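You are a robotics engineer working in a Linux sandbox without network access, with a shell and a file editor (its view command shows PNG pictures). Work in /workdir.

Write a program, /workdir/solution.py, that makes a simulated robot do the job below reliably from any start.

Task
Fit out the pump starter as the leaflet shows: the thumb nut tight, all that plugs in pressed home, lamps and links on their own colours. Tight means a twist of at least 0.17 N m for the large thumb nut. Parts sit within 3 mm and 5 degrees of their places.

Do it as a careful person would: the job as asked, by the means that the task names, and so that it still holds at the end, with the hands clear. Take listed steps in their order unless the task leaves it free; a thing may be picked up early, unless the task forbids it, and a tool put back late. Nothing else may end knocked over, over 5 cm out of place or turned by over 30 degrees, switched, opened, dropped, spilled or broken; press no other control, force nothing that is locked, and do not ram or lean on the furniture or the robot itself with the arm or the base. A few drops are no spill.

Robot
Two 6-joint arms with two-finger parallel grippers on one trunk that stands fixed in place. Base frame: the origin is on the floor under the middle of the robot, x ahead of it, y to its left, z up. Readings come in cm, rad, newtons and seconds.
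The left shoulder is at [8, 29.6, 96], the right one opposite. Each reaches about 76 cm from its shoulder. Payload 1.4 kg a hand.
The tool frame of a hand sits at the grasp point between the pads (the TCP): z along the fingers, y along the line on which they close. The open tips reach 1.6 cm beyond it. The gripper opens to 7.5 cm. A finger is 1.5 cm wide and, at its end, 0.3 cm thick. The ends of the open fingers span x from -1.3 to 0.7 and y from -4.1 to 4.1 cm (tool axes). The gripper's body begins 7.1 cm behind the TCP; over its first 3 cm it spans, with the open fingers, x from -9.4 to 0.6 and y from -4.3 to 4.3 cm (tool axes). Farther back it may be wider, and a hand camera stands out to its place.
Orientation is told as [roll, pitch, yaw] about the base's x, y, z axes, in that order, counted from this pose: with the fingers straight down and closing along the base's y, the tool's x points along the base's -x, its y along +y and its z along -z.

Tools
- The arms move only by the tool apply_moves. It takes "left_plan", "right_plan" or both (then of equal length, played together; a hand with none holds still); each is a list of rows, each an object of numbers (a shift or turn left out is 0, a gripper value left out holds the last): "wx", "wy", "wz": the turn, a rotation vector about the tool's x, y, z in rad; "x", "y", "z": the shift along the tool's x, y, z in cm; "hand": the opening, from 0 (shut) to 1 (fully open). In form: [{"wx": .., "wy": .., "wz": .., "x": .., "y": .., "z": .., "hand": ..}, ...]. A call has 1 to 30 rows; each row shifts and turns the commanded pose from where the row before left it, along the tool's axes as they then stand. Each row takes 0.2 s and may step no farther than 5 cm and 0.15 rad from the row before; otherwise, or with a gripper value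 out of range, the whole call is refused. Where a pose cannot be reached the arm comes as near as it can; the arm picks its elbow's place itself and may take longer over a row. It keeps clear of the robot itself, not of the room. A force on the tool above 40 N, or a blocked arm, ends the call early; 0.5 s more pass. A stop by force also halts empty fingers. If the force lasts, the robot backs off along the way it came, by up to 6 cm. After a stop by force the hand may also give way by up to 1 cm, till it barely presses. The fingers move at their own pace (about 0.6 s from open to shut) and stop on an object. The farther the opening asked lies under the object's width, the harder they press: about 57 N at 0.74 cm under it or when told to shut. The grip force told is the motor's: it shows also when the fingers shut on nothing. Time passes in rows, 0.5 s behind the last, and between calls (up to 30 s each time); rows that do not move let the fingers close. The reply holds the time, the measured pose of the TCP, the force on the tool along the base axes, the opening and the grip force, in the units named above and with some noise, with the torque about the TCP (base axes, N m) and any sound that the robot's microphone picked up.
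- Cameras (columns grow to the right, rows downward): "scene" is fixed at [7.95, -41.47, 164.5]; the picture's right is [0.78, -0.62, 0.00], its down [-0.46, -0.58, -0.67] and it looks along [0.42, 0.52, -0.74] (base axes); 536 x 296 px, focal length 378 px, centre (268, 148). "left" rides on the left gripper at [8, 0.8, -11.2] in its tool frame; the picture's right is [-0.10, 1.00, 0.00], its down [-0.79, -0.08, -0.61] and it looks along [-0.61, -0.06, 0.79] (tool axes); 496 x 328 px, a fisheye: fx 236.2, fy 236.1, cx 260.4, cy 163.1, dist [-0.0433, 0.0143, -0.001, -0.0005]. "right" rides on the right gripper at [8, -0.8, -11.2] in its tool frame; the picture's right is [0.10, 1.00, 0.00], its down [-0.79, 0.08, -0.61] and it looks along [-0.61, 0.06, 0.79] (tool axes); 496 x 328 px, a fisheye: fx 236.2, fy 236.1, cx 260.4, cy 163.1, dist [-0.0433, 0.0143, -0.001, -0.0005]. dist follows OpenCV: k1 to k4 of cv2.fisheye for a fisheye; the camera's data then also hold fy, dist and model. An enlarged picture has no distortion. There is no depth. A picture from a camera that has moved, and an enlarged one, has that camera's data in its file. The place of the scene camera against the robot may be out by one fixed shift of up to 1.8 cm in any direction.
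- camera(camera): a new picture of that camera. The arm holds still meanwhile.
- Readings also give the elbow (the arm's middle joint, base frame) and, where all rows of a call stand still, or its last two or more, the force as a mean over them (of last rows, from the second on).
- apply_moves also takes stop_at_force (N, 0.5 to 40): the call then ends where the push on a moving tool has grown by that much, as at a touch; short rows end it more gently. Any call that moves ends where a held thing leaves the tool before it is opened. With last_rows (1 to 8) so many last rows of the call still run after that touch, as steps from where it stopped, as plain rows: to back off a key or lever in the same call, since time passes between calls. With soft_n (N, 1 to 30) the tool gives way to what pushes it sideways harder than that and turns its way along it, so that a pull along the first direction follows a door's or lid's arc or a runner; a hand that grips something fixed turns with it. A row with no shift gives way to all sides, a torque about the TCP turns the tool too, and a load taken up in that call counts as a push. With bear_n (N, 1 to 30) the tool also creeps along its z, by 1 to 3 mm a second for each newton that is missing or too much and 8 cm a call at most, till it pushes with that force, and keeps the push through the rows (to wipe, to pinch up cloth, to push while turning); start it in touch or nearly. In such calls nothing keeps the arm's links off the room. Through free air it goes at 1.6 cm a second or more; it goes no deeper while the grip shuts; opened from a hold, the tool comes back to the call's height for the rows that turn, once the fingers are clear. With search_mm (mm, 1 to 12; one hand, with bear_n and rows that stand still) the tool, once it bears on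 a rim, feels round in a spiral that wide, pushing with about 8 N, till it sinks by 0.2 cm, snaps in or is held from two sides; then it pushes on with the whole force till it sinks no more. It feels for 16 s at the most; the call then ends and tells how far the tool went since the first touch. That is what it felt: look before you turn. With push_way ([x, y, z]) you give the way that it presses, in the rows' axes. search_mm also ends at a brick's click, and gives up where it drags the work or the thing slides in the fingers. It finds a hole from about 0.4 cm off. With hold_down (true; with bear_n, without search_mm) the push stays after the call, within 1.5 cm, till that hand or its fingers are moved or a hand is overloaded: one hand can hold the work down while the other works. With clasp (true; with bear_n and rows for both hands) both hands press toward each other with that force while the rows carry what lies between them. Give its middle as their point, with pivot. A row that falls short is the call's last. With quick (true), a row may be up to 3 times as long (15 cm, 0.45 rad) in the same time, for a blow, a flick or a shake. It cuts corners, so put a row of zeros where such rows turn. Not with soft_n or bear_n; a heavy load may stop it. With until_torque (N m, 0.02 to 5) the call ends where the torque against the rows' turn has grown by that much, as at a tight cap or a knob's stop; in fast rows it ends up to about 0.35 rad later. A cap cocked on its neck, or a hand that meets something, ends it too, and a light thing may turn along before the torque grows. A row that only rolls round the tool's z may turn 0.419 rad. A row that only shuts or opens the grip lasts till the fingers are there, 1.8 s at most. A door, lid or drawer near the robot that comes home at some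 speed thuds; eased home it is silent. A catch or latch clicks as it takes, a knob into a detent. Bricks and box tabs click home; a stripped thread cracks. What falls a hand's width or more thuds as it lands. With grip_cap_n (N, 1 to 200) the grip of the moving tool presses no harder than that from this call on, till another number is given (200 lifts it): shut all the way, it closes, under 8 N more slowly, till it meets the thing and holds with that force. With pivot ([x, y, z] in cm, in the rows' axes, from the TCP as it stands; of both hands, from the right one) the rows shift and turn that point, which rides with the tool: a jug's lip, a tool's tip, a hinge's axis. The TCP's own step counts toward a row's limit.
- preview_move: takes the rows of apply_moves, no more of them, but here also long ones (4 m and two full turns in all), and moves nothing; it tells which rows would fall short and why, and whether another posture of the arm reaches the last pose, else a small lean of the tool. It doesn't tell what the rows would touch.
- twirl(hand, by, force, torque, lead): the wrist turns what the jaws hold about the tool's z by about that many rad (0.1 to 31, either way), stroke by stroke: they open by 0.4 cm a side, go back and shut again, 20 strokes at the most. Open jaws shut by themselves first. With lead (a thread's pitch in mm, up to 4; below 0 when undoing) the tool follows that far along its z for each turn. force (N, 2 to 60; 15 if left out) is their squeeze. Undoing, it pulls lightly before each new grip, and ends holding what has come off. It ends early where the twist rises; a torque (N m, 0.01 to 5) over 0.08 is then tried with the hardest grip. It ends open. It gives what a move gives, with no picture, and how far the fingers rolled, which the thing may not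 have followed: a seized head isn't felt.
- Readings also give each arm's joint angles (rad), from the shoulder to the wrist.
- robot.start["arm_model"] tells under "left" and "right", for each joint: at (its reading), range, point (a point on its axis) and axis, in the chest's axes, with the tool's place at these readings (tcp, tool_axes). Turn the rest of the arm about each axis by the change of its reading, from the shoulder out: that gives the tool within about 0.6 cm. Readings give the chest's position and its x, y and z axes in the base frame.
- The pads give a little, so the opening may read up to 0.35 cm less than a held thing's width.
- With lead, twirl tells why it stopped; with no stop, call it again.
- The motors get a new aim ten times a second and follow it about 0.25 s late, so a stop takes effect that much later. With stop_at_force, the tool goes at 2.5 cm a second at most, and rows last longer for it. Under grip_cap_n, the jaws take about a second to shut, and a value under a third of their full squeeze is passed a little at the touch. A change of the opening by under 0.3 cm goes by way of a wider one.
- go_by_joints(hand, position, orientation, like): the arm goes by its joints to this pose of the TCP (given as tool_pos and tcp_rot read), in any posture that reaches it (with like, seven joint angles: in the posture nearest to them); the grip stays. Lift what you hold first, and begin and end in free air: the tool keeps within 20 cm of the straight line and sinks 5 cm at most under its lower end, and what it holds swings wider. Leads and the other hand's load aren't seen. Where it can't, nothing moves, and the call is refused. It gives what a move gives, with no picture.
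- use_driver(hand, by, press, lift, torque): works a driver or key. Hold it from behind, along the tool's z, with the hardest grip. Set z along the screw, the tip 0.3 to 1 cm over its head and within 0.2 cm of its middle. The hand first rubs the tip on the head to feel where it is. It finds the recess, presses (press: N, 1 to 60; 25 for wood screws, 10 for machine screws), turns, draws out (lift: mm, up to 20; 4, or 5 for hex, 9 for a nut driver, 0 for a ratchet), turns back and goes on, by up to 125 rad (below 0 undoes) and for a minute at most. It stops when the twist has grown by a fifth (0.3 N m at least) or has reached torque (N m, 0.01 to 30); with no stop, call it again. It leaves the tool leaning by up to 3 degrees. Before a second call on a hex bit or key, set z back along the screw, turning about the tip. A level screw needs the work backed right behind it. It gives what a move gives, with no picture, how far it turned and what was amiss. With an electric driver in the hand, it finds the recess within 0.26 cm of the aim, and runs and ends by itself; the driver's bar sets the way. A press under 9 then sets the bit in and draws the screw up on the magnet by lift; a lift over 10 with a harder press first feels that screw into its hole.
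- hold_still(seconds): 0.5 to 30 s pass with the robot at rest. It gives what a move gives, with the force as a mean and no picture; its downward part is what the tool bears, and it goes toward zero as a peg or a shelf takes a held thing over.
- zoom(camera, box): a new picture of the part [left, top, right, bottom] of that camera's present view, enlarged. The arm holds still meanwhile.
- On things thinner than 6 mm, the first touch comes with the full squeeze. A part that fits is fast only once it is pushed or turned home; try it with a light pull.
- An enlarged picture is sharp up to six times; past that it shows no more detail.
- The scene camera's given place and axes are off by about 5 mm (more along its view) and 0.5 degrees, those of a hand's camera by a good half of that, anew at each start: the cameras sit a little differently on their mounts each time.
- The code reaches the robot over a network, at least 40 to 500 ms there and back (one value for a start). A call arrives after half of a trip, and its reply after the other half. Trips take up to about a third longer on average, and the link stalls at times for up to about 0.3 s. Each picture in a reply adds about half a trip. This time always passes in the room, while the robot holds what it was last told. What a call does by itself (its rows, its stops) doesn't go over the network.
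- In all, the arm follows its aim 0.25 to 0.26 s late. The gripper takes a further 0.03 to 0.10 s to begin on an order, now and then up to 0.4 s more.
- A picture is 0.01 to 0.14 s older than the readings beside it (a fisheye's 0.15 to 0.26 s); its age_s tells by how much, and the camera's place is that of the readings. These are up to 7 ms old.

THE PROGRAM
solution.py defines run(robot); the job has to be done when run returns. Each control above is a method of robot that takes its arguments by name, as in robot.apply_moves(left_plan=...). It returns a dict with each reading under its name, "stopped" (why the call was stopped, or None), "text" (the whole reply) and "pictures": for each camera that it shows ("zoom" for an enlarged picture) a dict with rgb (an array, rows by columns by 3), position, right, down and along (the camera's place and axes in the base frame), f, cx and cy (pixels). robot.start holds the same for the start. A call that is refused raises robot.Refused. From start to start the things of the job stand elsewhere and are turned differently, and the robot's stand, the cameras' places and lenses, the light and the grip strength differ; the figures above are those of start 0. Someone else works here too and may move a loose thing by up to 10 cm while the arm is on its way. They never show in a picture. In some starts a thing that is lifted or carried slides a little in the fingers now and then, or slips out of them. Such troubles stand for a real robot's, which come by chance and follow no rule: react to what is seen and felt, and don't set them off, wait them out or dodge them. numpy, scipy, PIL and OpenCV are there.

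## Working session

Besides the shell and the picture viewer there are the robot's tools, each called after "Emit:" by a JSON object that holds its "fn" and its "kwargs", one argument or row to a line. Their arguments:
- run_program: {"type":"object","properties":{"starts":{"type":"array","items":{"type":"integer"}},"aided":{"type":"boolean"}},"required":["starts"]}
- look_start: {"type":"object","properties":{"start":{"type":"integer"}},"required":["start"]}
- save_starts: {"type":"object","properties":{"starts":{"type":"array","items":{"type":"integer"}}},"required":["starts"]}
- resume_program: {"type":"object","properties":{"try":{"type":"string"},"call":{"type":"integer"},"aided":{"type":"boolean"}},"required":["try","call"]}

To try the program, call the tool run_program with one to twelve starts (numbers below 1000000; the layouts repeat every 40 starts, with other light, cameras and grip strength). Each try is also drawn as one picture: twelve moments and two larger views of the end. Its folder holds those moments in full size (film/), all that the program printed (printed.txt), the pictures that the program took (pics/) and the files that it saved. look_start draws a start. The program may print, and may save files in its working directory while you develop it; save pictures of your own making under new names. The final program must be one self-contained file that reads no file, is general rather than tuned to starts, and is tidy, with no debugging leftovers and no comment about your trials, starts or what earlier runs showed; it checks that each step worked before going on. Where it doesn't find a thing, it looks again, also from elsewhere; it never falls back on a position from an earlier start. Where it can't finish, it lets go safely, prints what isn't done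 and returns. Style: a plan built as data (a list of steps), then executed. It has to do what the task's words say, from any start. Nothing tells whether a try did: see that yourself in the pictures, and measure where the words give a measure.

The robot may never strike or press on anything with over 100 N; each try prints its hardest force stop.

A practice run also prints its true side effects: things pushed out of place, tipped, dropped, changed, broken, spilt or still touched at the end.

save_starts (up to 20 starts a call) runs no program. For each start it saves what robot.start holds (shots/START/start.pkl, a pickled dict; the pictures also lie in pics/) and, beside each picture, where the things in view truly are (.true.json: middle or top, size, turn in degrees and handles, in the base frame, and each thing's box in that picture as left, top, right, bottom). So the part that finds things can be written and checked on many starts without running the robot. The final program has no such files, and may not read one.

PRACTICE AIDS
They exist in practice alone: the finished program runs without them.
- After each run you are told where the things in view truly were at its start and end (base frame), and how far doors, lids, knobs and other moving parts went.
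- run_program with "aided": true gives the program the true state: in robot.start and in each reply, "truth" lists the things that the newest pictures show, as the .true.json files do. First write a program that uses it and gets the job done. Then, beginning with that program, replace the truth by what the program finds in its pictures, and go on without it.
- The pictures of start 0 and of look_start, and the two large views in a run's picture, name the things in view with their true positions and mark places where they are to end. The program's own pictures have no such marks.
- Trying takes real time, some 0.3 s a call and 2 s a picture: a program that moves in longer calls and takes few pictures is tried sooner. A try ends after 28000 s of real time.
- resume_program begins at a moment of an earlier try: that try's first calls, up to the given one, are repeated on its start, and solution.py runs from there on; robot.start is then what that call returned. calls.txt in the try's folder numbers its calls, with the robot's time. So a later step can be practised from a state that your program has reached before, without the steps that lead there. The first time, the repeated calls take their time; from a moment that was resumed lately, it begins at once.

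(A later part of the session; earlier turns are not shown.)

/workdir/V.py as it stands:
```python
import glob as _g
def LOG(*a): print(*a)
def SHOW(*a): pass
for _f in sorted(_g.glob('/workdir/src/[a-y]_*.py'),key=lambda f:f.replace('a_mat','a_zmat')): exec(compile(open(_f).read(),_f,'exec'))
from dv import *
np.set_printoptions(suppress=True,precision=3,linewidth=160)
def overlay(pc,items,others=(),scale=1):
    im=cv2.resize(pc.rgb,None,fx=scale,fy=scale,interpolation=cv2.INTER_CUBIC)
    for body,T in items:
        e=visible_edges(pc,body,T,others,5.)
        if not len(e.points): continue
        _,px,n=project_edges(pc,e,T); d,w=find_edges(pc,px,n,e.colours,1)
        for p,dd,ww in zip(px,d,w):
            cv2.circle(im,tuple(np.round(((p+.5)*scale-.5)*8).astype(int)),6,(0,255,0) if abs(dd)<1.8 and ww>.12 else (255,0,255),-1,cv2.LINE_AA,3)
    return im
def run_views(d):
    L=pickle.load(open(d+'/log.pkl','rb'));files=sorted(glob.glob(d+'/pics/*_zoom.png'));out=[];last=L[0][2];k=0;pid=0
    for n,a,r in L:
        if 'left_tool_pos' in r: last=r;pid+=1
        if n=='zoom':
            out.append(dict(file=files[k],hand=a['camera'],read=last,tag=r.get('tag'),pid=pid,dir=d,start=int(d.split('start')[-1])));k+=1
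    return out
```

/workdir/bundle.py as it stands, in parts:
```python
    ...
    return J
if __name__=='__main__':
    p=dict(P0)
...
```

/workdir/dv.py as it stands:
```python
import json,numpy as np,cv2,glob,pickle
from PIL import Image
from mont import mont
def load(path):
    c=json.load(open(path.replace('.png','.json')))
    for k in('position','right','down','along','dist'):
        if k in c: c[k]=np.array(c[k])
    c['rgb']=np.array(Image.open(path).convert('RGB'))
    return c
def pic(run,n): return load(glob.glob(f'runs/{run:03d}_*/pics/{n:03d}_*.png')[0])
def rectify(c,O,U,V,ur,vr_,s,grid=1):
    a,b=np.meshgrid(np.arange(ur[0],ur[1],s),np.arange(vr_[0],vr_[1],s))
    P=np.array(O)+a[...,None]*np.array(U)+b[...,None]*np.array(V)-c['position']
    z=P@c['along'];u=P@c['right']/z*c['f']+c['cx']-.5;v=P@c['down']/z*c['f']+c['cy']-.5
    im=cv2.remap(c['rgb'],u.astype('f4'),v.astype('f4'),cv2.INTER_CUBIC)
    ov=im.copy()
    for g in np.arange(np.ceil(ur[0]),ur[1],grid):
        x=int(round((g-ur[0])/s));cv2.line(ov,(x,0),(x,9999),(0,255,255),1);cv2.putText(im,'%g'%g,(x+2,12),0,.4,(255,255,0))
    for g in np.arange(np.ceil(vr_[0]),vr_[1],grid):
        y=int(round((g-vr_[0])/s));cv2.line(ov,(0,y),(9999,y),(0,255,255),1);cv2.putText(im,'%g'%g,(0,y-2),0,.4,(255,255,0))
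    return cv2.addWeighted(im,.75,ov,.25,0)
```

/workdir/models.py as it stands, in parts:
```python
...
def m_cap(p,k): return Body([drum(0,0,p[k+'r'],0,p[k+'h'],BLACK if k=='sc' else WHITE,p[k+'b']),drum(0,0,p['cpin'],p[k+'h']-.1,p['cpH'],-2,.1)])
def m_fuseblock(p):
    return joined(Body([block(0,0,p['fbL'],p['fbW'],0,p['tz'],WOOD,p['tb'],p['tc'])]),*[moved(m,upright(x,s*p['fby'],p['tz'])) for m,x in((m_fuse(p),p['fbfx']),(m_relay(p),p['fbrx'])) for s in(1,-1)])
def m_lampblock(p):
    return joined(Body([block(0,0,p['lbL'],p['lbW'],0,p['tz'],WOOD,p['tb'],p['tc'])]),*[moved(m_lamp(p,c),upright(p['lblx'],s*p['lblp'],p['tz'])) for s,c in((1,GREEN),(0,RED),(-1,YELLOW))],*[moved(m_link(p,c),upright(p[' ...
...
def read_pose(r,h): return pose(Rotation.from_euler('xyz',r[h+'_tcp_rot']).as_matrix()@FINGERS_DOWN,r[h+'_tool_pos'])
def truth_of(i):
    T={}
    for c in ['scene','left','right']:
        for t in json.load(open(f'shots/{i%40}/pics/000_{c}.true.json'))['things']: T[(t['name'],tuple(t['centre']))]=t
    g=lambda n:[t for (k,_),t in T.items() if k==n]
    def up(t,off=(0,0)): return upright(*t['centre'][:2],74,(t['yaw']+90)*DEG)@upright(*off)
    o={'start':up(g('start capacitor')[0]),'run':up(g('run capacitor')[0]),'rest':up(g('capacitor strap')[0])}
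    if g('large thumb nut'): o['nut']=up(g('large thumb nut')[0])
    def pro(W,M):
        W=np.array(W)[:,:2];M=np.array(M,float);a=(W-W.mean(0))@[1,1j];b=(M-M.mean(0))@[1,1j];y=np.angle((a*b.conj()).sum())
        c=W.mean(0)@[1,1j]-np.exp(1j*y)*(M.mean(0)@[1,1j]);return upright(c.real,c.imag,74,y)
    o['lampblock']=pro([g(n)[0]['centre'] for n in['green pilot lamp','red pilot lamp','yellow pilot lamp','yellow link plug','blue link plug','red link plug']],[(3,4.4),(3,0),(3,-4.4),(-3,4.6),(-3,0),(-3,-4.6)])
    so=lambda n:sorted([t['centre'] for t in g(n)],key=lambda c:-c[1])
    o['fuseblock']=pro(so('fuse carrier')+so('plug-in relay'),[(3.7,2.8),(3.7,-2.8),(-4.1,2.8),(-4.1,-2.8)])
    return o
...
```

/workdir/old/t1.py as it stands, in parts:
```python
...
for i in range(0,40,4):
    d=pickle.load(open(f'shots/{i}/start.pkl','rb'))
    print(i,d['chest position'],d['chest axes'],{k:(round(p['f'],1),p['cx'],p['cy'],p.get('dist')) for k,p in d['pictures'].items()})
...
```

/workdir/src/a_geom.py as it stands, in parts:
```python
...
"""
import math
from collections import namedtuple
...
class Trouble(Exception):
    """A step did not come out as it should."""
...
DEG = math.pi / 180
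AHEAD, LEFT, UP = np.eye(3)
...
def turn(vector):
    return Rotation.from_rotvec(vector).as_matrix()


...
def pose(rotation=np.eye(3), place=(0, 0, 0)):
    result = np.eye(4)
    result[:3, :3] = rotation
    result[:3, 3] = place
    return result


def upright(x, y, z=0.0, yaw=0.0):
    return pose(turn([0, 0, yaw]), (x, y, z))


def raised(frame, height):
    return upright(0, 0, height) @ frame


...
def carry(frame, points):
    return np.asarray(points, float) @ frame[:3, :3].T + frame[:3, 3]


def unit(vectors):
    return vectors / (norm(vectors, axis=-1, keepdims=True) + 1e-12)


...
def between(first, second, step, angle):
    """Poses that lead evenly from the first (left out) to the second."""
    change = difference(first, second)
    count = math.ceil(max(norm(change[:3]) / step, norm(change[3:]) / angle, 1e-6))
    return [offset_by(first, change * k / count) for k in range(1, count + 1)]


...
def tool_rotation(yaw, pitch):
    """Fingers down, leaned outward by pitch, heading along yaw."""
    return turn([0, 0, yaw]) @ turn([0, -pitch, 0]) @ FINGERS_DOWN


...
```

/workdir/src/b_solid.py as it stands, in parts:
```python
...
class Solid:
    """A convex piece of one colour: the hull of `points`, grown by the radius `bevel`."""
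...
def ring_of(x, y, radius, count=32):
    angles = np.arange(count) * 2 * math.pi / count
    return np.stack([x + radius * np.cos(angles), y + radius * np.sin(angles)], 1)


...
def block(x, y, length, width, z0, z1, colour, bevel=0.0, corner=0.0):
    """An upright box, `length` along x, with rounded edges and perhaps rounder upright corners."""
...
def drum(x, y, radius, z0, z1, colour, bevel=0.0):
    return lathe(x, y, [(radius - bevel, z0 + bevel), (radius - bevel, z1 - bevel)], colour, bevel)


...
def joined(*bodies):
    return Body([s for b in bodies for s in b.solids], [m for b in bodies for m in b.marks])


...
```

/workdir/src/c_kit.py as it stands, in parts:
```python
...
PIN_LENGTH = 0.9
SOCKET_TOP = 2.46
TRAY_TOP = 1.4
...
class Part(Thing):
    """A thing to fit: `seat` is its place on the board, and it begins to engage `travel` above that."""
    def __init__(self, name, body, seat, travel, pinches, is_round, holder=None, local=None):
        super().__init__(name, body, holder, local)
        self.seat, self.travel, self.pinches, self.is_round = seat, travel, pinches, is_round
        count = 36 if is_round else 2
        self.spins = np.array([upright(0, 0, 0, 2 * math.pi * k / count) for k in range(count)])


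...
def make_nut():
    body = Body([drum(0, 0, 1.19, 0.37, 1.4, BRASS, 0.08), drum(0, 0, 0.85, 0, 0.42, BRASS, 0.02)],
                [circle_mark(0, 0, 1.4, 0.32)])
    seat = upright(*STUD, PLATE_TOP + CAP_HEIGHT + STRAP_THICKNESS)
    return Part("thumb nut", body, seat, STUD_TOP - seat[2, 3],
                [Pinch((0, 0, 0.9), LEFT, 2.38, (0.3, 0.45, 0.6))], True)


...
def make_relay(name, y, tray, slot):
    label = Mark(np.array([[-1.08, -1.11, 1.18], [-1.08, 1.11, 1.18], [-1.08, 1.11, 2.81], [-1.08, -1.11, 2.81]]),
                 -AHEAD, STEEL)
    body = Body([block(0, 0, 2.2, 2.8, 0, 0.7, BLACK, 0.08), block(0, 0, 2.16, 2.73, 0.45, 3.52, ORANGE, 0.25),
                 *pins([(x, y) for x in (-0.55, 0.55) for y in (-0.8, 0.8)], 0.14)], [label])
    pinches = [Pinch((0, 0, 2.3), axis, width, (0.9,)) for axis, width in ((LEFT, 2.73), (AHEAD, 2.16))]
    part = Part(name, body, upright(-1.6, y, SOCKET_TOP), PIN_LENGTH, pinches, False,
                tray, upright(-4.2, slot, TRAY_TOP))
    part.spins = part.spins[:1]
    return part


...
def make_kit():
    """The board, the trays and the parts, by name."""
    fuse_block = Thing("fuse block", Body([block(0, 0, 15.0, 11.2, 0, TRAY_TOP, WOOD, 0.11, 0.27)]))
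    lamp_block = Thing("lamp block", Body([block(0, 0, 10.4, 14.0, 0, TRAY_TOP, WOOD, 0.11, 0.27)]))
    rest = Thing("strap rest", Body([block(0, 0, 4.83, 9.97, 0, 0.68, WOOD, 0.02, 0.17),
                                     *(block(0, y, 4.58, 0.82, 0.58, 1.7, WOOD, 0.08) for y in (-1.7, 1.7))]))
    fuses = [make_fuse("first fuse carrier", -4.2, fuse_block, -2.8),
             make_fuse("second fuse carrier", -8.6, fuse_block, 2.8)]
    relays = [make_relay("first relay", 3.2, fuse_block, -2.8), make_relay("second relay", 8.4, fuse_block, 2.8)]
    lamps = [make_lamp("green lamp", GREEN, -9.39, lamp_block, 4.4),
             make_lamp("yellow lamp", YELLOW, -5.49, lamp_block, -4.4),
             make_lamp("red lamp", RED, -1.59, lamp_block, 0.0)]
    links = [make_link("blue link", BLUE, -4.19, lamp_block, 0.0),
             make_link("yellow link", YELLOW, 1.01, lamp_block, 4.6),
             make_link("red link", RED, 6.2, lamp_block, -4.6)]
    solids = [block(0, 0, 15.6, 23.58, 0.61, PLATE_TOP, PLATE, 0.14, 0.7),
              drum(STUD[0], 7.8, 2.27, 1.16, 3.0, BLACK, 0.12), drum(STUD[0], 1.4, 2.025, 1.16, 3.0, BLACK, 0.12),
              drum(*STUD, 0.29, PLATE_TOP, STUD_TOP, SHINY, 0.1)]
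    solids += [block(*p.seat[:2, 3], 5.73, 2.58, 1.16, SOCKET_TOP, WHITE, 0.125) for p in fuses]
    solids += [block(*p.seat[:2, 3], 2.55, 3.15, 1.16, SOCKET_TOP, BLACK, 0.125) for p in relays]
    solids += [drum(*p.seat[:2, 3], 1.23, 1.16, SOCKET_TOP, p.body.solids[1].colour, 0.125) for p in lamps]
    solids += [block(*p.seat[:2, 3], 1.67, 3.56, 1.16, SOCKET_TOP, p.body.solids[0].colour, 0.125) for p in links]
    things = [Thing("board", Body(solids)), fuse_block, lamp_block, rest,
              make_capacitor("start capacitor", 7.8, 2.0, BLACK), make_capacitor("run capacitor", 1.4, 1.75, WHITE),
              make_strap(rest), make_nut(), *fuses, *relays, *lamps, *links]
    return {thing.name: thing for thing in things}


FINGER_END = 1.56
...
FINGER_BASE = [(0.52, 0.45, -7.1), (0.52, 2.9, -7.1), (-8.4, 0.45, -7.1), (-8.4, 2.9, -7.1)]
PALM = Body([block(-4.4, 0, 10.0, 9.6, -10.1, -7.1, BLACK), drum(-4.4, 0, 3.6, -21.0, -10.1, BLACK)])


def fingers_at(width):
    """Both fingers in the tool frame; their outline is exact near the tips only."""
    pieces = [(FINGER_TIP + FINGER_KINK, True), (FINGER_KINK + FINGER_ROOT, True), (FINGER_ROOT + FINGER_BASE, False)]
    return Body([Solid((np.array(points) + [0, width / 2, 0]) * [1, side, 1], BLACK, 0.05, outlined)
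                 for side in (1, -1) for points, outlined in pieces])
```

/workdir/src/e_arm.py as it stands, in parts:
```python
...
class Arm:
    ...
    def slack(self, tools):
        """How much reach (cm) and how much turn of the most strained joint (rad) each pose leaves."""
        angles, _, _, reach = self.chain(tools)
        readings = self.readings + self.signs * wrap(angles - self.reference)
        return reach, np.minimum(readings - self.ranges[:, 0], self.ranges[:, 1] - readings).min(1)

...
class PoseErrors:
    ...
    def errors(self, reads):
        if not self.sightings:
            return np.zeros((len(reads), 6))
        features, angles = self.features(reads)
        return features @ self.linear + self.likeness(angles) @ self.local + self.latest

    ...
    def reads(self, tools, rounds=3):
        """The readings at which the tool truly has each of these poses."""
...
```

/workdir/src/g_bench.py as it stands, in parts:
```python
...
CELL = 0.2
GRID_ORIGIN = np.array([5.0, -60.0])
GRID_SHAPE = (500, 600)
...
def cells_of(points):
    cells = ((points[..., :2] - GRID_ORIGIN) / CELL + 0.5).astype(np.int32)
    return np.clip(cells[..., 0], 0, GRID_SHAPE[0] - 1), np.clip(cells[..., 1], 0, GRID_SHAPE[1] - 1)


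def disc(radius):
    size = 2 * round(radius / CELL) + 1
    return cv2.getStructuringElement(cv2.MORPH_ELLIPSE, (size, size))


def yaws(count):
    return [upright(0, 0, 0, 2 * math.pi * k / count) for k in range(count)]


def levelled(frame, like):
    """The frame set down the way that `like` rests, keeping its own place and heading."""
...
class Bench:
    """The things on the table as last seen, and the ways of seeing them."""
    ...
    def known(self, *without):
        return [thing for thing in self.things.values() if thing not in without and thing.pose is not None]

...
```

```bash
cd /workdir && python - <<'E'
import re
s=open('src/c_kit.py').read()
s=s.replace('''        count = 36 if is_round else 2
        self.spins = np.array([upright(0, 0, 0, 2 * math.pi * k / count) for k in range(count)])
''','''        self.spins = np.array(yaws(36 if is_round else 1))
''')
s=s.replace('''    part = Part(name, body, upright(-1.6, y, SOCKET_TOP), PIN_LENGTH, pinches, False,
                tray, upright(-4.2, slot, TRAY_TOP))
    part.spins = part.spins[:1]
    return part
''','''    return Part(name, body, upright(-1.6, y, SOCKET_TOP), PIN_LENGTH, pinches, False,
                tray, upright(-4.2, slot, TRAY_TOP))
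''')
s=s.replace('''drum(-4.4, 0, 3.6, -21.0, -10.1, BLACK)])
''','''drum(-4.4, 0, 3.6, -21.0, -10.1, BLACK)])
CAMERA_STALK = Body([Solid(np.r_[block(8.4, 0, 2.6, 4.2, -13.2, -10.4, BLACK).points,
                                 block(-1, 0, 2.0, 3.0, -18.5, -16.0, BLACK).points], BLACK)])
''')
open('src/c_kit.py','w').write(s)
s=open('src/g_bench.py').read()
y='''def yaws(count):
    return [upright(0, 0, 0, 2 * math.pi * k / count) for k in range(count)]


'''
s=s.replace(y,'')
open('src/g_bench.py','w').write(s)
s=open('src/a_geom.py').read()
s=s.replace('def raised(',y+'def raised(')
open('src/a_geom.py','w').write(s)
E
cat > src/h_plan.py <<'E'
# ---------------------------------------------------------------- room to move, and ways to hold a part

def skin(body, spacing):
    """Points all over the body's solids, about `spacing` apart."""
    found = []
    for solid in body.solids:
        for corners in solid.points[ConvexHull(solid.points).simplices]:
            count = math.ceil(norm(corners - np.roll(corners, 1, 0), axis=1).max() / spacing * 2)
            low, high = np.triu_indices(count + 1)
            found.append(np.c_[low, high - low, count - high] / count @ corners)
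    points = np.concatenate(found)
    return points[np.unique((points / spacing).round(), axis=0, return_index=True)[1]]


def gripper_probes():
    """Points on the gripper: x, y, z, 1, the share of the opening by which they move, and a margin."""
    fingers = fingers_at(0)
    fingers = np.r_[np.concatenate([solid.points for solid in fingers.solids]), skin(fingers, 0.8)]
    bulk = skin(joined(PALM, CAMERA_STALK), 1.9)
    return np.r_[np.c_[fingers, np.ones(len(fingers)), np.sign(fingers[:, 1]) / 2, np.clip(-0.1 * fingers[:, 2], 0, 1)],
                 np.c_[bulk, np.tile([1, 0, 0.8], (len(bulk), 1))]]


PROBES = gripper_probes()


def probe_places(tools, widths, probes=PROBES):
    frames = np.concatenate([tools[:, :3], tools[:, :3, 1:2] * np.reshape(widths, (-1, 1, 1))], 2)
    return (np.float32(frames).reshape(-1, 5) @ np.float32(probes[:, :5]).T).reshape(len(tools), 3, -1).transpose(0, 2, 1)


class Terrain:
    """The height of whatever stands on the table, grown sideways by several radii."""
    RADII = (0.0, 0.2, 0.4, 0.8, 1.2, 2.0)

    def __init__(self, ground, things):
        heights = ground.copy()
        for thing in things:
            for solid in thing.body.solids:
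                points = carry(thing.pose, solid.points)
                flat = (points[:, None, :2] + ring_of(0, 0, solid.bevel, 8)).reshape(-1, 2)
                outline = cv2.convexHull(((flat - GRID_ORIGIN)[:, ::-1] * 16 / CELL).astype(np.int32))
                patch = cv2.fillConvexPoly(np.zeros(GRID_SHAPE, np.uint8), outline, 1, shift=4)
                heights[patch > 0] = np.maximum(heights[patch > 0], points[:, 2].max() + solid.bevel)
        self.layers = np.dstack([cv2.dilate(heights, disc(radius)) for radius in self.RADII])

    def clearance(self, tools, widths, probes=PROBES):
        """For each tool pose, how far the probes stay from everything; below zero where they cut in."""
        gaps = []
        for first in range(0, len(tools), 500):
            points = probe_places(tools[first:first + 500], np.broadcast_to(widths, len(tools))[first:first + 500], probes)
            above = points[..., 2:] - self.layers[cells_of(points)]
            aside = np.hypot(np.maximum(above[..., 1:], 0), np.float32(self.RADII[1:]) - CELL / 2)
            aside[above[..., 1:] >= above[..., :-1]] = np.inf
            gaps.append((np.minimum(above[..., 0], aside.min(-1)) - probes[:, 5]).min(1))
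        return np.concatenate(gaps)


Grasps = namedtuple("Grasps", "tools widths costs")


def grasps_of(part):
    """All tool poses in the part's frame at which only the pads touch it."""
    found = []
    for pinch in part.pinches:
        for axis in [pinch.axis] if part.is_round else [pinch.axis, -pinch.axis]:
            down = unit(axis * axis[2] - UP)
            for angle in np.arange(-180, 180, 5) * DEG:
                rotation = np.c_[np.cross(axis, down), axis, down] @ turn([0, angle, 0])
                found += [(pose(rotation, pinch.centre - rotation[:, 2] * (FINGER_END - depth)), pinch.width,
                           pinch.cost + 0.6 * (max(pinch.depths) - depth)) for depth in pinch.depths]
    tools, widths, costs = map(np.array, zip(*found))
    points = probe_places(tools, widths + 0.1)
    free = (np.min([solid.gap(points) for solid in part.body.solids], 0) > 0.3 * PROBES[:, 5] - 0.03).all(1)
    return Grasps(tools[free], widths[free], costs[free])


def resting_poses(part):
    """The ways in which the part can lie on a level plane, its middle above the origin."""
    points = np.concatenate([(solid.points[:, None] + solid.bevel * np.r_[np.eye(3), -np.eye(3)]).reshape(-1, 3)
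                             for solid in part.body.solids])
    sizes = [ConvexHull(solid.points).volume for solid in part.body.solids]
    middle = np.average([solid.centre for solid in part.body.solids], 0, sizes)
    planes, found = ConvexHull(points).equations, []
    for plane in planes:
        normal, height = plane[:3], -(plane[:3] @ middle + plane[3])
        stands = (planes[:, :3] @ (middle + height * normal) + planes[:, 3]).max() < 1e-3
        same = (abs(normal[2] - other[2]) < 0.2 if part.is_round else normal @ other > 0.9 for other, _ in found)
        if stands and not any(same):
            rotation = Rotation.align_vectors([-UP], [normal])[0].as_matrix()
            found.append((normal, pose(rotation, height * UP - rotation @ middle)))
    return [frame for _, frame in found]


def strain(hand, tools):
    """How awkward each true tool pose is for the arm; inf beyond its reach."""
    reach, spare = hand.arm.slack(hand.errors.reads(tools, 2))
    cost = 2 * np.exp(-np.maximum(reach, 0)) + 2 * np.exp(-8 * np.maximum(spare, 0))
    return np.where((reach > 0.35) & (spare > 0.06), cost, np.inf)


def stance_costs(hand, terrain, tools, widths, lift):
    """The cost of working at each tool pose, coming down from `lift` above it."""
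    tilts = np.arccos(np.clip(-tools[:, 2, 2], -1, 1))
    costs = np.where(tilts < 75 * DEG, (tilts / (60 * DEG)) ** 2, np.inf)
    for height in (0, lift):
        alive = np.isfinite(costs)
        if alive.any():
            costs[alive] += strain(hand, raised(tools[alive], height)) / 2
    alive = np.isfinite(costs)
    if alive.any():
        gaps = terrain.clearance(tools[alive], np.broadcast_to(widths, len(tools))[alive])
        costs[alive] += np.where(gaps > 0.05, 4 * np.maximum(0.8 - gaps, 0) ** 2, np.inf)
    return costs


def best_stances(hand, terrain, part, frame, grasps, lift):
    """For each grasp, the cost and the tool pose of the best way to hold the part at this pose."""
    tools = frame @ part.spins[:, None] @ grasps.tools
    costs = stance_costs(hand, terrain, tools.reshape(-1, 4, 4), np.tile(grasps.widths + 1.0, len(tools)), lift)
    costs = costs.reshape(tools.shape[:2])
    return costs.min(0), tools[costs.argmin(0), np.arange(tools.shape[1])]


def find_path(hand, terrain, target, probes):
    """Tool poses to pass through on the way to the target, clear of everything and within reach."""
    def detour(frame, lift, pull):
        return upright(*(pull * unit(hand.arm.base[:2] - frame[:2, 3])), lift) @ frame

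    start, best = hand.pose, (np.inf, None)
    halfway = (start[:3, 3] + target[:3, 3]) / 2 - hand.arm.base
    heading = math.atan2(halfway[1], halfway[0])
    home = upright(*hand.arm.base[:2], 0, heading) @ pose(tool_rotation(0, 25 * DEG), (40, 0, hand.arm.base[2]))
    routes = [[target]]
    for lift, pull in itertools.product((2, 5, 9, 13), (0, 2, 5, 10)):
        highest = max(start[2, 3], target[2, 3])
        for rises in ((lift, lift), (lift - 2 + highest - start[2, 3], lift - 2 + highest - target[2, 3])):
            out, back = detour(start, rises[0], pull), detour(target, rises[1], pull)
            routes += [[out, back, target]] + [[out, home, back, target]] * (pull in (0, 5))
    wanted = np.minimum(terrain.clearance(np.array([start, target]), hand.width, probes) - 0.2, 2.0)
    for route in routes:
        tools = np.array([step for pair in zip([start, *route], route) for step in between(*pair, 1.5, 0.12)])
        way = np.cumsum(norm(np.diff(np.r_[start[None], tools][:, :3, 3], axis=0), axis=1))
        cost = 0.02 * way[-1] + 0.005 * len(tools) + 0.1 * len(route)
        if cost < best[0]:
            cost += strain(hand, tools).mean() / 2
        if cost < best[0]:
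            room = np.minimum(2.0, np.minimum(wanted[0] + 0.25 * way, wanted[1] + 0.25 * (way[-1] - way)))
            cost += 3 * np.maximum(room - terrain.clearance(tools, hand.width, probes), 0).max()
        if cost < best[0]:
            best = cost, route
    if best[1] is None:
        raise Trouble("the arm has no way there")
    LOG("path", hand.side, len(best[1]), round(best[0], 2))  # DEV
    return best[1]


E
sed -i 's/^import math$/import itertools\nimport math/' src/a_geom.py
cat > t_plan.py <<'E'
from V import *
import time,sys,json
src=open('models.py').read(); exec(src[src.index('def truth_of'):src.index('def run_views')])
class Fake: pass
def bench_of(i):
    r=Fake();r.start=pickle.load(open(f'shots/{i}/start.pkl','rb'));b=Bench(r);T=truth_of(i)
    b.board.local=upright(60.47,8.01,74)
    for n,k in zip(('fuse block','lamp block','strap rest','start capacitor','run capacitor','thumb nut'),['fuseblock','lampblock','rest','start','run','nut']): b.things[n].local=T.get(k,upright(60,-12,74))
    return b
def desc(T):
    z=T[:3,2];return f'({T[0,3]:.0f},{T[1,3]:.0f}) tilt {np.degrees(np.arccos(-z[2])):.0f} az {np.degrees(np.arctan2(z[1],z[0])):.0f} yax {np.degrees(np.arctan2(-T[0,1],T[1,1])):.0f}'
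if __name__=='__main__':
  print(len(PROBES))
  for i in map(int,sys.argv[1:]):
    b=bench_of(i);ground=np.full(GRID_SHAPE,74,np.float32);print('START',i)
    for p in [t for t in b.things.values() if isinstance(t,Part)]:
        t=time.time();g=grasps_of(p);ter=Terrain(ground,b.known(p));seat=b.board.local@p.seat;out=[]
        for h in b.hands.values():
            c1,t1=best_stances(h,ter,p,p.pose,g,4);c2,t2=best_stances(h,ter,p,seat,g,p.travel+2);c=c1+c2+g.costs;k=c.argmin()
            out.append(f'{h.side[0]} {c1.min():.1f} {c2.min():.1f} '+(f'=> {c[k]:.1f} w{g.widths[k]:.1f} {desc(t1[k])} > {desc(t2[k])}' if np.isfinite(c[k]) else '--'))
        print(f'{p.name[:12]:12s}',len(g.costs),f'{time.time()-t:.1f}s',' | '.join(out))
        p.holder,p.local=b.board,p.seat
E
OMP_NUM_THREADS=1 python t_plan.py 0 1
```

```text
712
START 0
start capaci 144 0.2s l 0.8 0.6 => 1.5 w4.0 (71,38) tilt 50 az 7 yax 7 > (65,16) tilt 50 az -40 yax -40 | r inf inf --
run capacito 144 0.2s l 0.5 1.5 => 2.7 w3.5 (67,31) tilt 50 az -19 yax -19 > (65,10) tilt 50 az -60 yax -60 | r inf 1.5 --
strap        7200 2.4s l inf 0.5 -- | r 2.4 3.1 --
thumb nut    216 0.2s l inf 1.1 -- | r 1.0 2.2 --
first fuse c 342 0.3s l 0.1 0.7 => 1.3 w1.6 (56,25) tilt 45 az 18 yax 18 > (64,4) tilt 45 az 0 yax -0 | r inf 1.1 --
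second fuse  342 0.3s l 0.1 0.9 => 1.7 w1.6 (54,30) tilt 50 az 18 yax 18 > (64,-1) tilt 50 az 0 yax -0 | r inf 0.8 --
first relay  288 0.2s l 0.0 0.3 => 0.5 w2.7 (49,23) tilt 25 az 18 yax 18 > (59,11) tilt 25 az 0 yax -0 | r inf 1.3 --
second relay 288 0.2s l 0.0 0.2 => 0.4 w2.7 (47,28) tilt 25 az 18 yax 18 > (59,16) tilt 25 az 0 yax -0 | r inf inf --
green lamp   203 0.3s l 0.4 0.4 => 0.8 w1.5 (49,-9) tilt 35 az -39 yax -39 > (58,-1) tilt 35 az -30 yax -30 | r 0.1 0.4 => 0.7 w1.5 (49,-9) tilt 35 az 1 yax 1 > (58,-2) tilt 35 az 30 yax 30
yellow lamp  203 0.4s l 0.5 0.4 => 0.9 w1.5 (45,-17) tilt 35 az -49 yax -49 > (58,3) tilt 35 az -30 yax -30 | r 0.0 0.5 => 1.0 w1.5 (45,-17) tilt 35 az -29 yax -29 > (58,2) tilt 35 az 20 yax 20
red lamp     203 0.5s l 0.4 0.3 => 0.7 w1.5 (47,-13) tilt 35 az -49 yax -49 > (58,7) tilt 35 az -10 yax -10 | r 0.0 0.6 => 1.2 w1.5 (47,-14) tilt 45 az 61 yax 61 > (58,6) tilt 45 az 10 yax 10
blue link    468 0.3s l 0.2 0.2 => 0.9 w2.2 (42,-10) tilt 25 az -29 yax -29 > (54,4) tilt 25 az 0 yax -0 | r 0.0 0.5 => 1.3 w2.2 (42,-10) tilt 35 az -29 yax -29 > (54,4) tilt 35 az 0 yax -0
yellow link  468 0.3s l 0.1 0.2 => 0.8 w2.2 (44,-6) tilt 20 az -29 yax -29 > (54,9) tilt 20 az 0 yax -0 | r 0.0 0.7 => 1.8 w2.2 (44,-6) tilt 45 az -29 yax -29 > (54,9) tilt 45 az 0 yax -0
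red link     468 0.3s l 0.3 0.1 => 1.0 w2.2 (40,-14) tilt 25 az -29 yax -29 > (54,14) tilt 25 az 0 yax -0 | r 0.0 1.2 => 2.9 w2.2 (39,-14) tilt 55 az -29 yax -29 > (54,14) tilt 55 az 0 yax -0
START 1
start capaci 144 0.1s l 0.2 0.6 => 1.2 w4.0 (60,28) tilt 40 az -3 yax -3 > (65,16) tilt 40 az -40 yax -40 | r inf inf --
run capacito 144 0.1s l 0.6 1.4 => 2.7 w3.5 (69,27) tilt 50 az 3 yax 3 > (65,10) tilt 50 az -60 yax -60 | r inf 1.5 --
strap        7200 2.0s l inf 0.5 -- | r 3.3 3.1 --
thumb nut    216 0.2s l inf 1.1 -- | r 0.7 2.2 --
first fuse c 342 0.3s l 0.0 0.7 => 1.3 w1.6 (50,29) tilt 45 az 4 yax 4 > (64,4) tilt 45 az 0 yax -0 | r inf 1.1 --
second fuse  342 0.4s l 0.0 0.9 => 1.7 w1.6 (49,34) tilt 50 az 4 yax 4 > (64,-1) tilt 50 az 0 yax -0 | r inf 0.8 --
first relay  288 0.2s l 0.0 0.3 => 0.5 w2.7 (42,28) tilt 25 az 4 yax 4 > (59,11) tilt 25 az 0 yax -0 | r inf 1.3 --
second relay 288 0.2s l 0.0 0.2 => 0.4 w2.7 (42,34) tilt 25 az 4 yax 4 > (59,16) tilt 25 az 0 yax -0 | r inf inf --
green lamp   203 0.4s l 0.2 0.4 => 0.8 w1.5 (46,-5) tilt 35 az -37 yax -37 > (58,-1) tilt 35 az -30 yax -30 | r 0.0 0.4 => 0.7 w1.5 (46,-6) tilt 35 az 3 yax 3 > (58,-2) tilt 35 az 30 yax 30
yellow lamp  203 0.4s l 0.5 0.4 => 0.8 w1.5 (48,-14) tilt 35 az -47 yax -47 > (58,3) tilt 35 az -30 yax -30 | r 0.0 0.5 => 1.0 w1.5 (48,-15) tilt 35 az 53 yax 53 > (58,2) tilt 35 az 20 yax 20
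red lamp     203 0.4s l 0.3 0.3 => 0.6 w1.5 (47,-10) tilt 30 az -47 yax -47 > (58,6) tilt 30 az -10 yax -10 | r 0.0 0.6 => 1.2 w1.5 (47,-10) tilt 40 az -7 yax -7 > (58,6) tilt 40 az 30 yax 30
blue link    468 0.3s l 0.2 0.2 => 0.9 w1.2 (41,-11) tilt 35 az -77 yax -77 > (55,4) tilt 35 az -90 yax -90 | r 0.0 0.5 => 1.3 w2.2 (41,-11) tilt 35 az 13 yax 13 > (54,4) tilt 35 az 0 yax -0
yellow link  468 0.3s l 0.1 0.2 => 0.6 w1.2 (40,-6) tilt 25 az -77 yax -77 > (55,9) tilt 25 az -90 yax -90 | r 0.0 0.7 => 1.8 w2.2 (40,-7) tilt 45 az 13 yax 13 > (54,9) tilt 45 az 0 yax -0
red link     468 0.3s l 0.4 0.1 => 0.8 w1.2 (42,-15) tilt 30 az -77 yax -77 > (55,15) tilt 30 az -90 yax -90 | r 0.0 1.2 => 2.9 w2.2 (41,-16) tilt 55 az 13 yax 13 > (54,14) tilt 55 az 0 yax -0
```

```bash
cd /workdir && cat > t_plan2.py <<'E'
from t_plan import *
G={}
for i in range(40):
    b=bench_of(i);ground=np.full(GRID_SHAPE,74,np.float32);line=[];extra=[]
    for p in [t for t in b.things.values() if isinstance(t,Part)]:
        if p.name not in G: G[p.name]=grasps_of(p)
        g=G[p.name];ter=Terrain(ground,b.known(p));seat=b.board.local@p.seat;best=(np.inf,'-')
        for h in b.hands.values():
            c1,t1=best_stances(h,ter,p,p.pose,g,4);c2,t2=best_stances(h,ter,p,seat,g,p.travel+2);c=c1+c2+g.costs;k=c.argmin()
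            best=min(best,(c[k],h.side[0]))
            if p.name=='strap' and (h.side=='right' or i<2):
                for y in(-1.6,3.6):
                    c3,t3=best_stances(h,ter,p,b.board.local@upright(-5.9,y,2.46),g,3)
                    c=(c1 if h.side=='right' else c2)+c3+g.costs;k=c.argmin()
                    if h.side=='left' or y<0: extra.append(f'{h.side[0]}{y} {c[k]:.1f} w{g.widths[k]:.2f} lean {np.degrees(np.arcsin(g.tools[k][2,1])):.0f} {desc((t1 if h.side=="right" else t2)[k])} > {desc(t3[k])}')
        line.append(f'{best[1]}{best[0]:.1f}')
        p.holder,p.local=b.board,p.seat
    print(i,' '.join(line),'|',' | '.join(extra))
E
OMP_NUM_THREADS=1 timeout 570 python t_plan2.py
```

```text
0 l1.5 l2.7 -inf -inf l1.3 l1.7 l0.5 l0.4 r0.7 l0.9 l0.7 l0.9 l0.8 l1.0 | l-1.6 3.6 w2.27 lean 20 (65,13) tilt 40 az -64 yax -90 > (54,7) tilt 40 az -64 yax -90 | l3.6 3.6 w2.27 lean 20 (65,13) tilt 40 az -64 yax -90 > (54,12) tilt 40 az -64 yax -90 | r-1.6 4.9 w2.28 lean -15 (65,-19) tilt 33 az 64 yax 88 > (54,6) tilt 33 az 66 yax 90
1 l1.2 l2.7 -inf -inf l1.3 l1.7 l0.5 l0.4 r0.7 l0.8 l0.6 l0.9 l0.6 l0.8 | l-1.6 3.6 w2.27 lean 20 (65,13) tilt 36 az -59 yax -90 > (54,7) tilt 36 az -59 yax -90 | l3.6 3.6 w2.27 lean 20 (65,13) tilt 36 az -59 yax -90 > (54,12) tilt 36 az -59 yax -90 | r-1.6 5.4 w2.28 lean -15 (69,-16) tilt 47 az 57 yax 72 > (54,6) tilt 47 az 75 yax 90
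2 l1.2 l2.7 -inf l2.9 l1.3 l1.7 l0.5 l0.4 r0.7 r1.0 r1.2 l1.3 l0.9 l2.4 | r-1.6 3.2 w2.24 lean -5 (66,-11) tilt 45 az 60 yax 65 > (55,6) tilt 45 az 85 yax 90
3 l1.8 l2.7 -inf -inf l1.3 l1.7 l0.5 l0.4 r0.7 r1.0 l0.8 l1.0 l0.7 l1.4 | r-1.6 inf w1.62 lean 60 (66,-10) tilt 120 az -175 yax -85 > (55,6) tilt 120 az -180 yax -90
4 l1.2 l2.7 -inf -inf l1.3 l1.7 l0.5 l0.4 r0.7 l0.7 l0.5 l0.9 l0.6 l0.5 | r-1.6 3.4 w2.24 lean -5 (66,-16) tilt 50 az 69 yax 73 > (55,6) tilt 50 az 86 yax 90
5 l1.2 l2.7 -inf l4.2 l1.3 l1.7 l0.5 l0.4 r0.7 l0.8 l0.6 l0.9 l0.6 l0.7 | r-1.6 6.2 w2.28 lean -15 (67,-14) tilt 52 az 70 yax 82 > (54,6) tilt 52 az 78 yax 90
6 l1.2 l2.7 -inf -inf l1.3 l1.7 l0.5 l0.4 r0.7 l0.9 l0.6 l0.9 l0.6 l0.9 | r-1.6 2.9 w2.24 lean -5 (66,-19) tilt 50 az 64 yax 68 > (55,6) tilt 50 az 86 yax 90
7 l1.2 l2.7 -inf -inf l1.3 l1.7 l0.5 l0.4 r0.7 r1.0 l1.2 r1.3 l1.0 l2.3 | r-1.6 inf w1.62 lean 60 (70,-17) tilt 120 az -167 yax -77 > (55,6) tilt 120 az -180 yax -90
8 l1.7 l2.7 -inf l4.3 l1.3 l2.6 l0.5 l0.4 r0.7 l0.7 l0.6 l0.9 l0.6 l0.7 | r-1.6 inf w1.62 lean 60 (68,-17) tilt 120 az -144 yax -54 > (55,6) tilt 120 az -180 yax -90
9 l1.2 l2.7 -inf l2.8 l1.3 l1.7 l0.5 l0.4 r0.7 r1.0 l0.7 l0.9 l0.6 l1.0 | r-1.6 2.0 w2.20 lean 0 (66,-16) tilt 50 az 55 yax 55 > (55,6) tilt 50 az 90 yax 90
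10 l1.2 l2.7 -inf l2.9 l1.3 l1.7 l0.5 l0.4 r0.7 r1.0 l0.9 l1.0 l0.9 l1.2 | r-1.6 4.8 w2.28 lean -15 (66,-17) tilt 42 az 62 yax 79 > (54,6) tilt 42 az 73 yax 90
11 l2.2 l2.7 -inf l3.7 l1.3 l1.7 l0.5 l0.4 r0.7 r1.0 l0.9 l1.0 l0.7 l1.7 | r-1.6 inf w1.62 lean 60 (68,-14) tilt 120 az -180 yax -90 > (55,6) tilt 120 az -180 yax -90
12 l1.2 l2.7 -inf l5.1 l1.3 l1.7 l0.5 l0.4 r0.7 r0.9 r1.2 r1.3 l1.0 l2.8 | r-1.6 4.7 w2.28 lean -15 (67,-19) tilt 42 az 59 yax 76 > (54,6) tilt 42 az 73 yax 90
13 l1.2 l2.7 -inf l2.9 l1.3 l1.7 l0.5 l0.4 r0.7 l0.8 l0.6 l0.9 l0.6 l0.7 | r-1.6 2.7 w2.24 lean -5 (66,-13) tilt 50 az 62 yax 66 > (55,6) tilt 50 az 86 yax 90
14 l1.2 l2.7 -inf -inf l1.3 l1.7 l0.5 l0.4 r0.7 r1.0 r1.2 r1.3 l1.1 l1.7 | r-1.6 inf w1.62 lean 60 (70,-18) tilt 120 az -176 yax -86 > (55,6) tilt 120 az -180 yax -90
15 l1.2 l2.7 -inf l2.5 l1.3 l1.7 l0.5 l0.4 r0.7 l0.7 l0.6 l0.9 l0.6 l0.7 | r-1.6 inf w1.62 lean 60 (65,-15) tilt 120 az -173 yax -83 > (55,6) tilt 120 az -180 yax -90
16 l1.2 l2.7 -inf -inf l1.3 l1.7 l0.5 l0.4 r0.7 l0.9 l0.9 l1.0 l0.9 l1.0 | r-1.6 inf w1.62 lean 60 (68,-13) tilt 120 az -172 yax -82 > (55,6) tilt 120 az -180 yax -90
17 l1.2 l2.7 -inf -inf l1.3 l1.7 l0.5 l0.4 r0.7 r0.9 l1.2 r1.3 l1.2 l2.3 | r-1.6 inf w1.62 lean 60 (72,-10) tilt 120 az -172 yax -82 > (55,6) tilt 120 az -180 yax -90
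18 l1.2 l2.7 -inf l2.8 l1.3 l1.7 l0.5 l0.4 r0.7 r1.0 l1.1 l1.1 l0.7 l2.1 | r-1.6 2.3 w2.24 lean -5 (67,-15) tilt 50 az 60 yax 64 > (55,6) tilt 50 az 86 yax 90
19 l1.2 l2.7 -inf l2.8 l1.3 l2.6 l0.5 l0.4 r0.7 l0.8 l0.6 l0.9 l0.6 l0.7 | r-1.6 3.6 w2.24 lean -5 (66,-11) tilt 50 az 68 yax 72 > (55,6) tilt 50 az 86 yax 90
20 l1.2 l2.7 -inf -inf l1.3 l1.7 l0.5 l0.4 r0.7 l0.7 l0.5 l0.9 l0.6 l0.5 | r-1.6 inf w1.62 lean 60 (71,-15) tilt 120 az -155 yax -65 > (55,6) tilt 120 az -180 yax -90
21 l1.2 l2.7 -inf -inf l1.3 l1.7 l0.5 l0.4 r0.7 l0.7 l0.5 l0.9 l0.6 l0.5 | r-1.6 inf w1.62 lean 60 (66,-15) tilt 120 az -167 yax -77 > (55,6) tilt 120 az -180 yax -90
22 l1.2 l2.7 -inf l3.7 l1.3 l1.7 l0.5 l0.4 r0.7 l0.7 l0.5 l0.9 l0.6 l0.4 | r-1.6 inf w1.62 lean 60 (68,-17) tilt 120 az 176 yax -94 > (55,6) tilt 120 az -180 yax -90
23 l1.5 l2.7 -inf -inf l1.3 l1.7 l0.5 l0.4 r0.7 l0.9 l0.7 l0.9 l0.7 l1.1 | r-1.6 inf w1.62 lean 60 (70,-15) tilt 120 az -173 yax -83 > (55,6) tilt 120 az -180 yax -90
24 l1.2 l2.7 -inf -inf l1.3 l1.7 l0.5 l0.4 r0.7 r1.0 l1.0 l1.1 l0.7 l1.9 | r-1.6 inf w1.62 lean 60 (74,-16) tilt 120 az 167 yax -103 > (55,6) tilt 120 az -180 yax -90
25 l1.6 l2.7 -inf -inf l1.3 l1.7 l0.5 l0.4 r0.7 r1.0 l0.8 l0.9 l0.6 l1.3 | r-1.6 5.0 w2.28 lean -15 (65,-14) tilt 42 az 72 yax 89 > (54,6) tilt 42 az 73 yax 90
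26 l1.2 l2.7 -inf l2.4 l1.3 l2.3 l0.5 l0.4 r0.7 l0.7 l0.5 l0.9 l0.6 l0.4 | r-1.6 4.4 w2.27 lean -10 (65,-12) tilt 51 az 74 yax 82 > (54,6) tilt 51 az 82 yax 90
27 l1.2 l5.1 -inf -inf l1.3 l1.7 l0.5 l0.4 r0.7 l0.7 l0.5 l0.9 l0.6 l0.7 | r-1.6 inf w1.62 lean 60 (70,-15) tilt 120 az 162 yax -108 > (55,6) tilt 120 az -180 yax -90
28 l1.7 l2.7 -inf l4.5 l1.3 l1.7 l0.5 l0.4 r0.7 r0.9 l0.7 l0.9 l0.6 l1.2 | r-1.6 inf w1.62 lean 60 (68,-15) tilt 120 az 176 yax -94 > (55,6) tilt 120 az -180 yax -90
29 l1.9 l2.7 -inf -inf l1.3 l1.7 l0.5 l0.4 r0.7 l0.9 l0.6 l0.9 l0.6 l1.0 | r-1.6 inf w1.62 lean 60 (68,-11) tilt 120 az 177 yax -93 > (55,6) tilt 120 az -180 yax -90
30 l1.2 l2.7 -inf l3.4 l1.3 l2.2 l0.5 l0.4 r0.7 r1.0 l0.6 l0.9 l0.6 l1.0 | r-1.6 inf w1.62 lean 60 (70,-14) tilt 120 az -180 yax -90 > (55,6) tilt 120 az -180 yax -90
31 l1.3 l2.7 -inf -inf l1.3 l1.7 l0.5 l0.4 r0.7 r0.9 l0.8 l0.9 l0.6 l1.3 | r-1.6 inf w1.62 lean 60 (67,-13) tilt 120 az -168 yax -78 > (55,6) tilt 120 az -180 yax -90
32 l1.2 l2.7 -inf l2.9 l1.3 l1.7 l0.5 l0.4 r0.7 r1.0 l0.8 l1.0 l0.8 l1.2 | r-1.6 inf w1.62 lean 60 (66,-10) tilt 120 az -177 yax -87 > (55,6) tilt 120 az -180 yax -90
33 l1.7 l2.7 -inf -inf l1.3 l1.7 l0.5 l0.4 r0.7 l0.7 l0.7 l0.9 l0.8 l0.8 | r-1.6 5.0 w2.28 lean -15 (68,-17) tilt 38 az 50 yax 70 > (54,6) tilt 38 az 70 yax 90
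34 l1.3 l2.7 -inf -inf l1.3 l1.7 l0.5 l0.4 r0.7 l0.8 l0.6 l0.9 l0.6 l0.7 | r-1.6 inf w1.62 lean 60 (71,-8) tilt 120 az -170 yax -80 > (55,6) tilt 120 az -180 yax -90
35 l1.2 l2.7 -inf l4.2 l1.3 l1.7 l0.5 l0.4 r0.7 l0.8 l0.6 l0.9 l0.6 l0.8 | r-1.6 4.2 w2.27 lean -10 (66,-16) tilt 51 az 70 yax 78 > (54,6) tilt 51 az 82 yax 90
36 l1.2 l2.7 -inf -inf l1.3 l1.7 l0.5 l0.4 r0.7 l0.7 l0.5 l0.9 l0.6 l0.5 | r-1.6 inf w1.62 lean 60 (71,-14) tilt 120 az 165 yax -105 > (55,6) tilt 120 az -180 yax -90
37 l1.2 l2.7 -inf l2.4 l1.3 l1.7 l0.5 l0.4 r0.7 r1.0 r1.2 r1.3 l1.3 r2.9 | r-1.6 inf w1.62 lean 60 (79,-13) tilt 120 az -173 yax -83 > (55,6) tilt 120 az -180 yax -90
38 l1.2 l2.7 -inf -inf l1.3 l1.7 l0.5 l0.4 r0.7 r1.0 l1.0 l1.1 l0.8 l2.0 | r-1.6 inf w1.62 lean 60 (67,-15) tilt 120 az -177 yax -87 > (55,6) tilt 120 az -180 yax -90
39 l1.2 l2.7 -inf -inf l1.3 l1.7 l0.5 l0.4 r0.7 r1.0 l0.9 l1.0 l0.7 l1.8 | r-1.6 inf w1.62 lean 60 (71,-16) tilt 120 az 175 yax -95 > (55,6) tilt 120 az -180 yax -90
```

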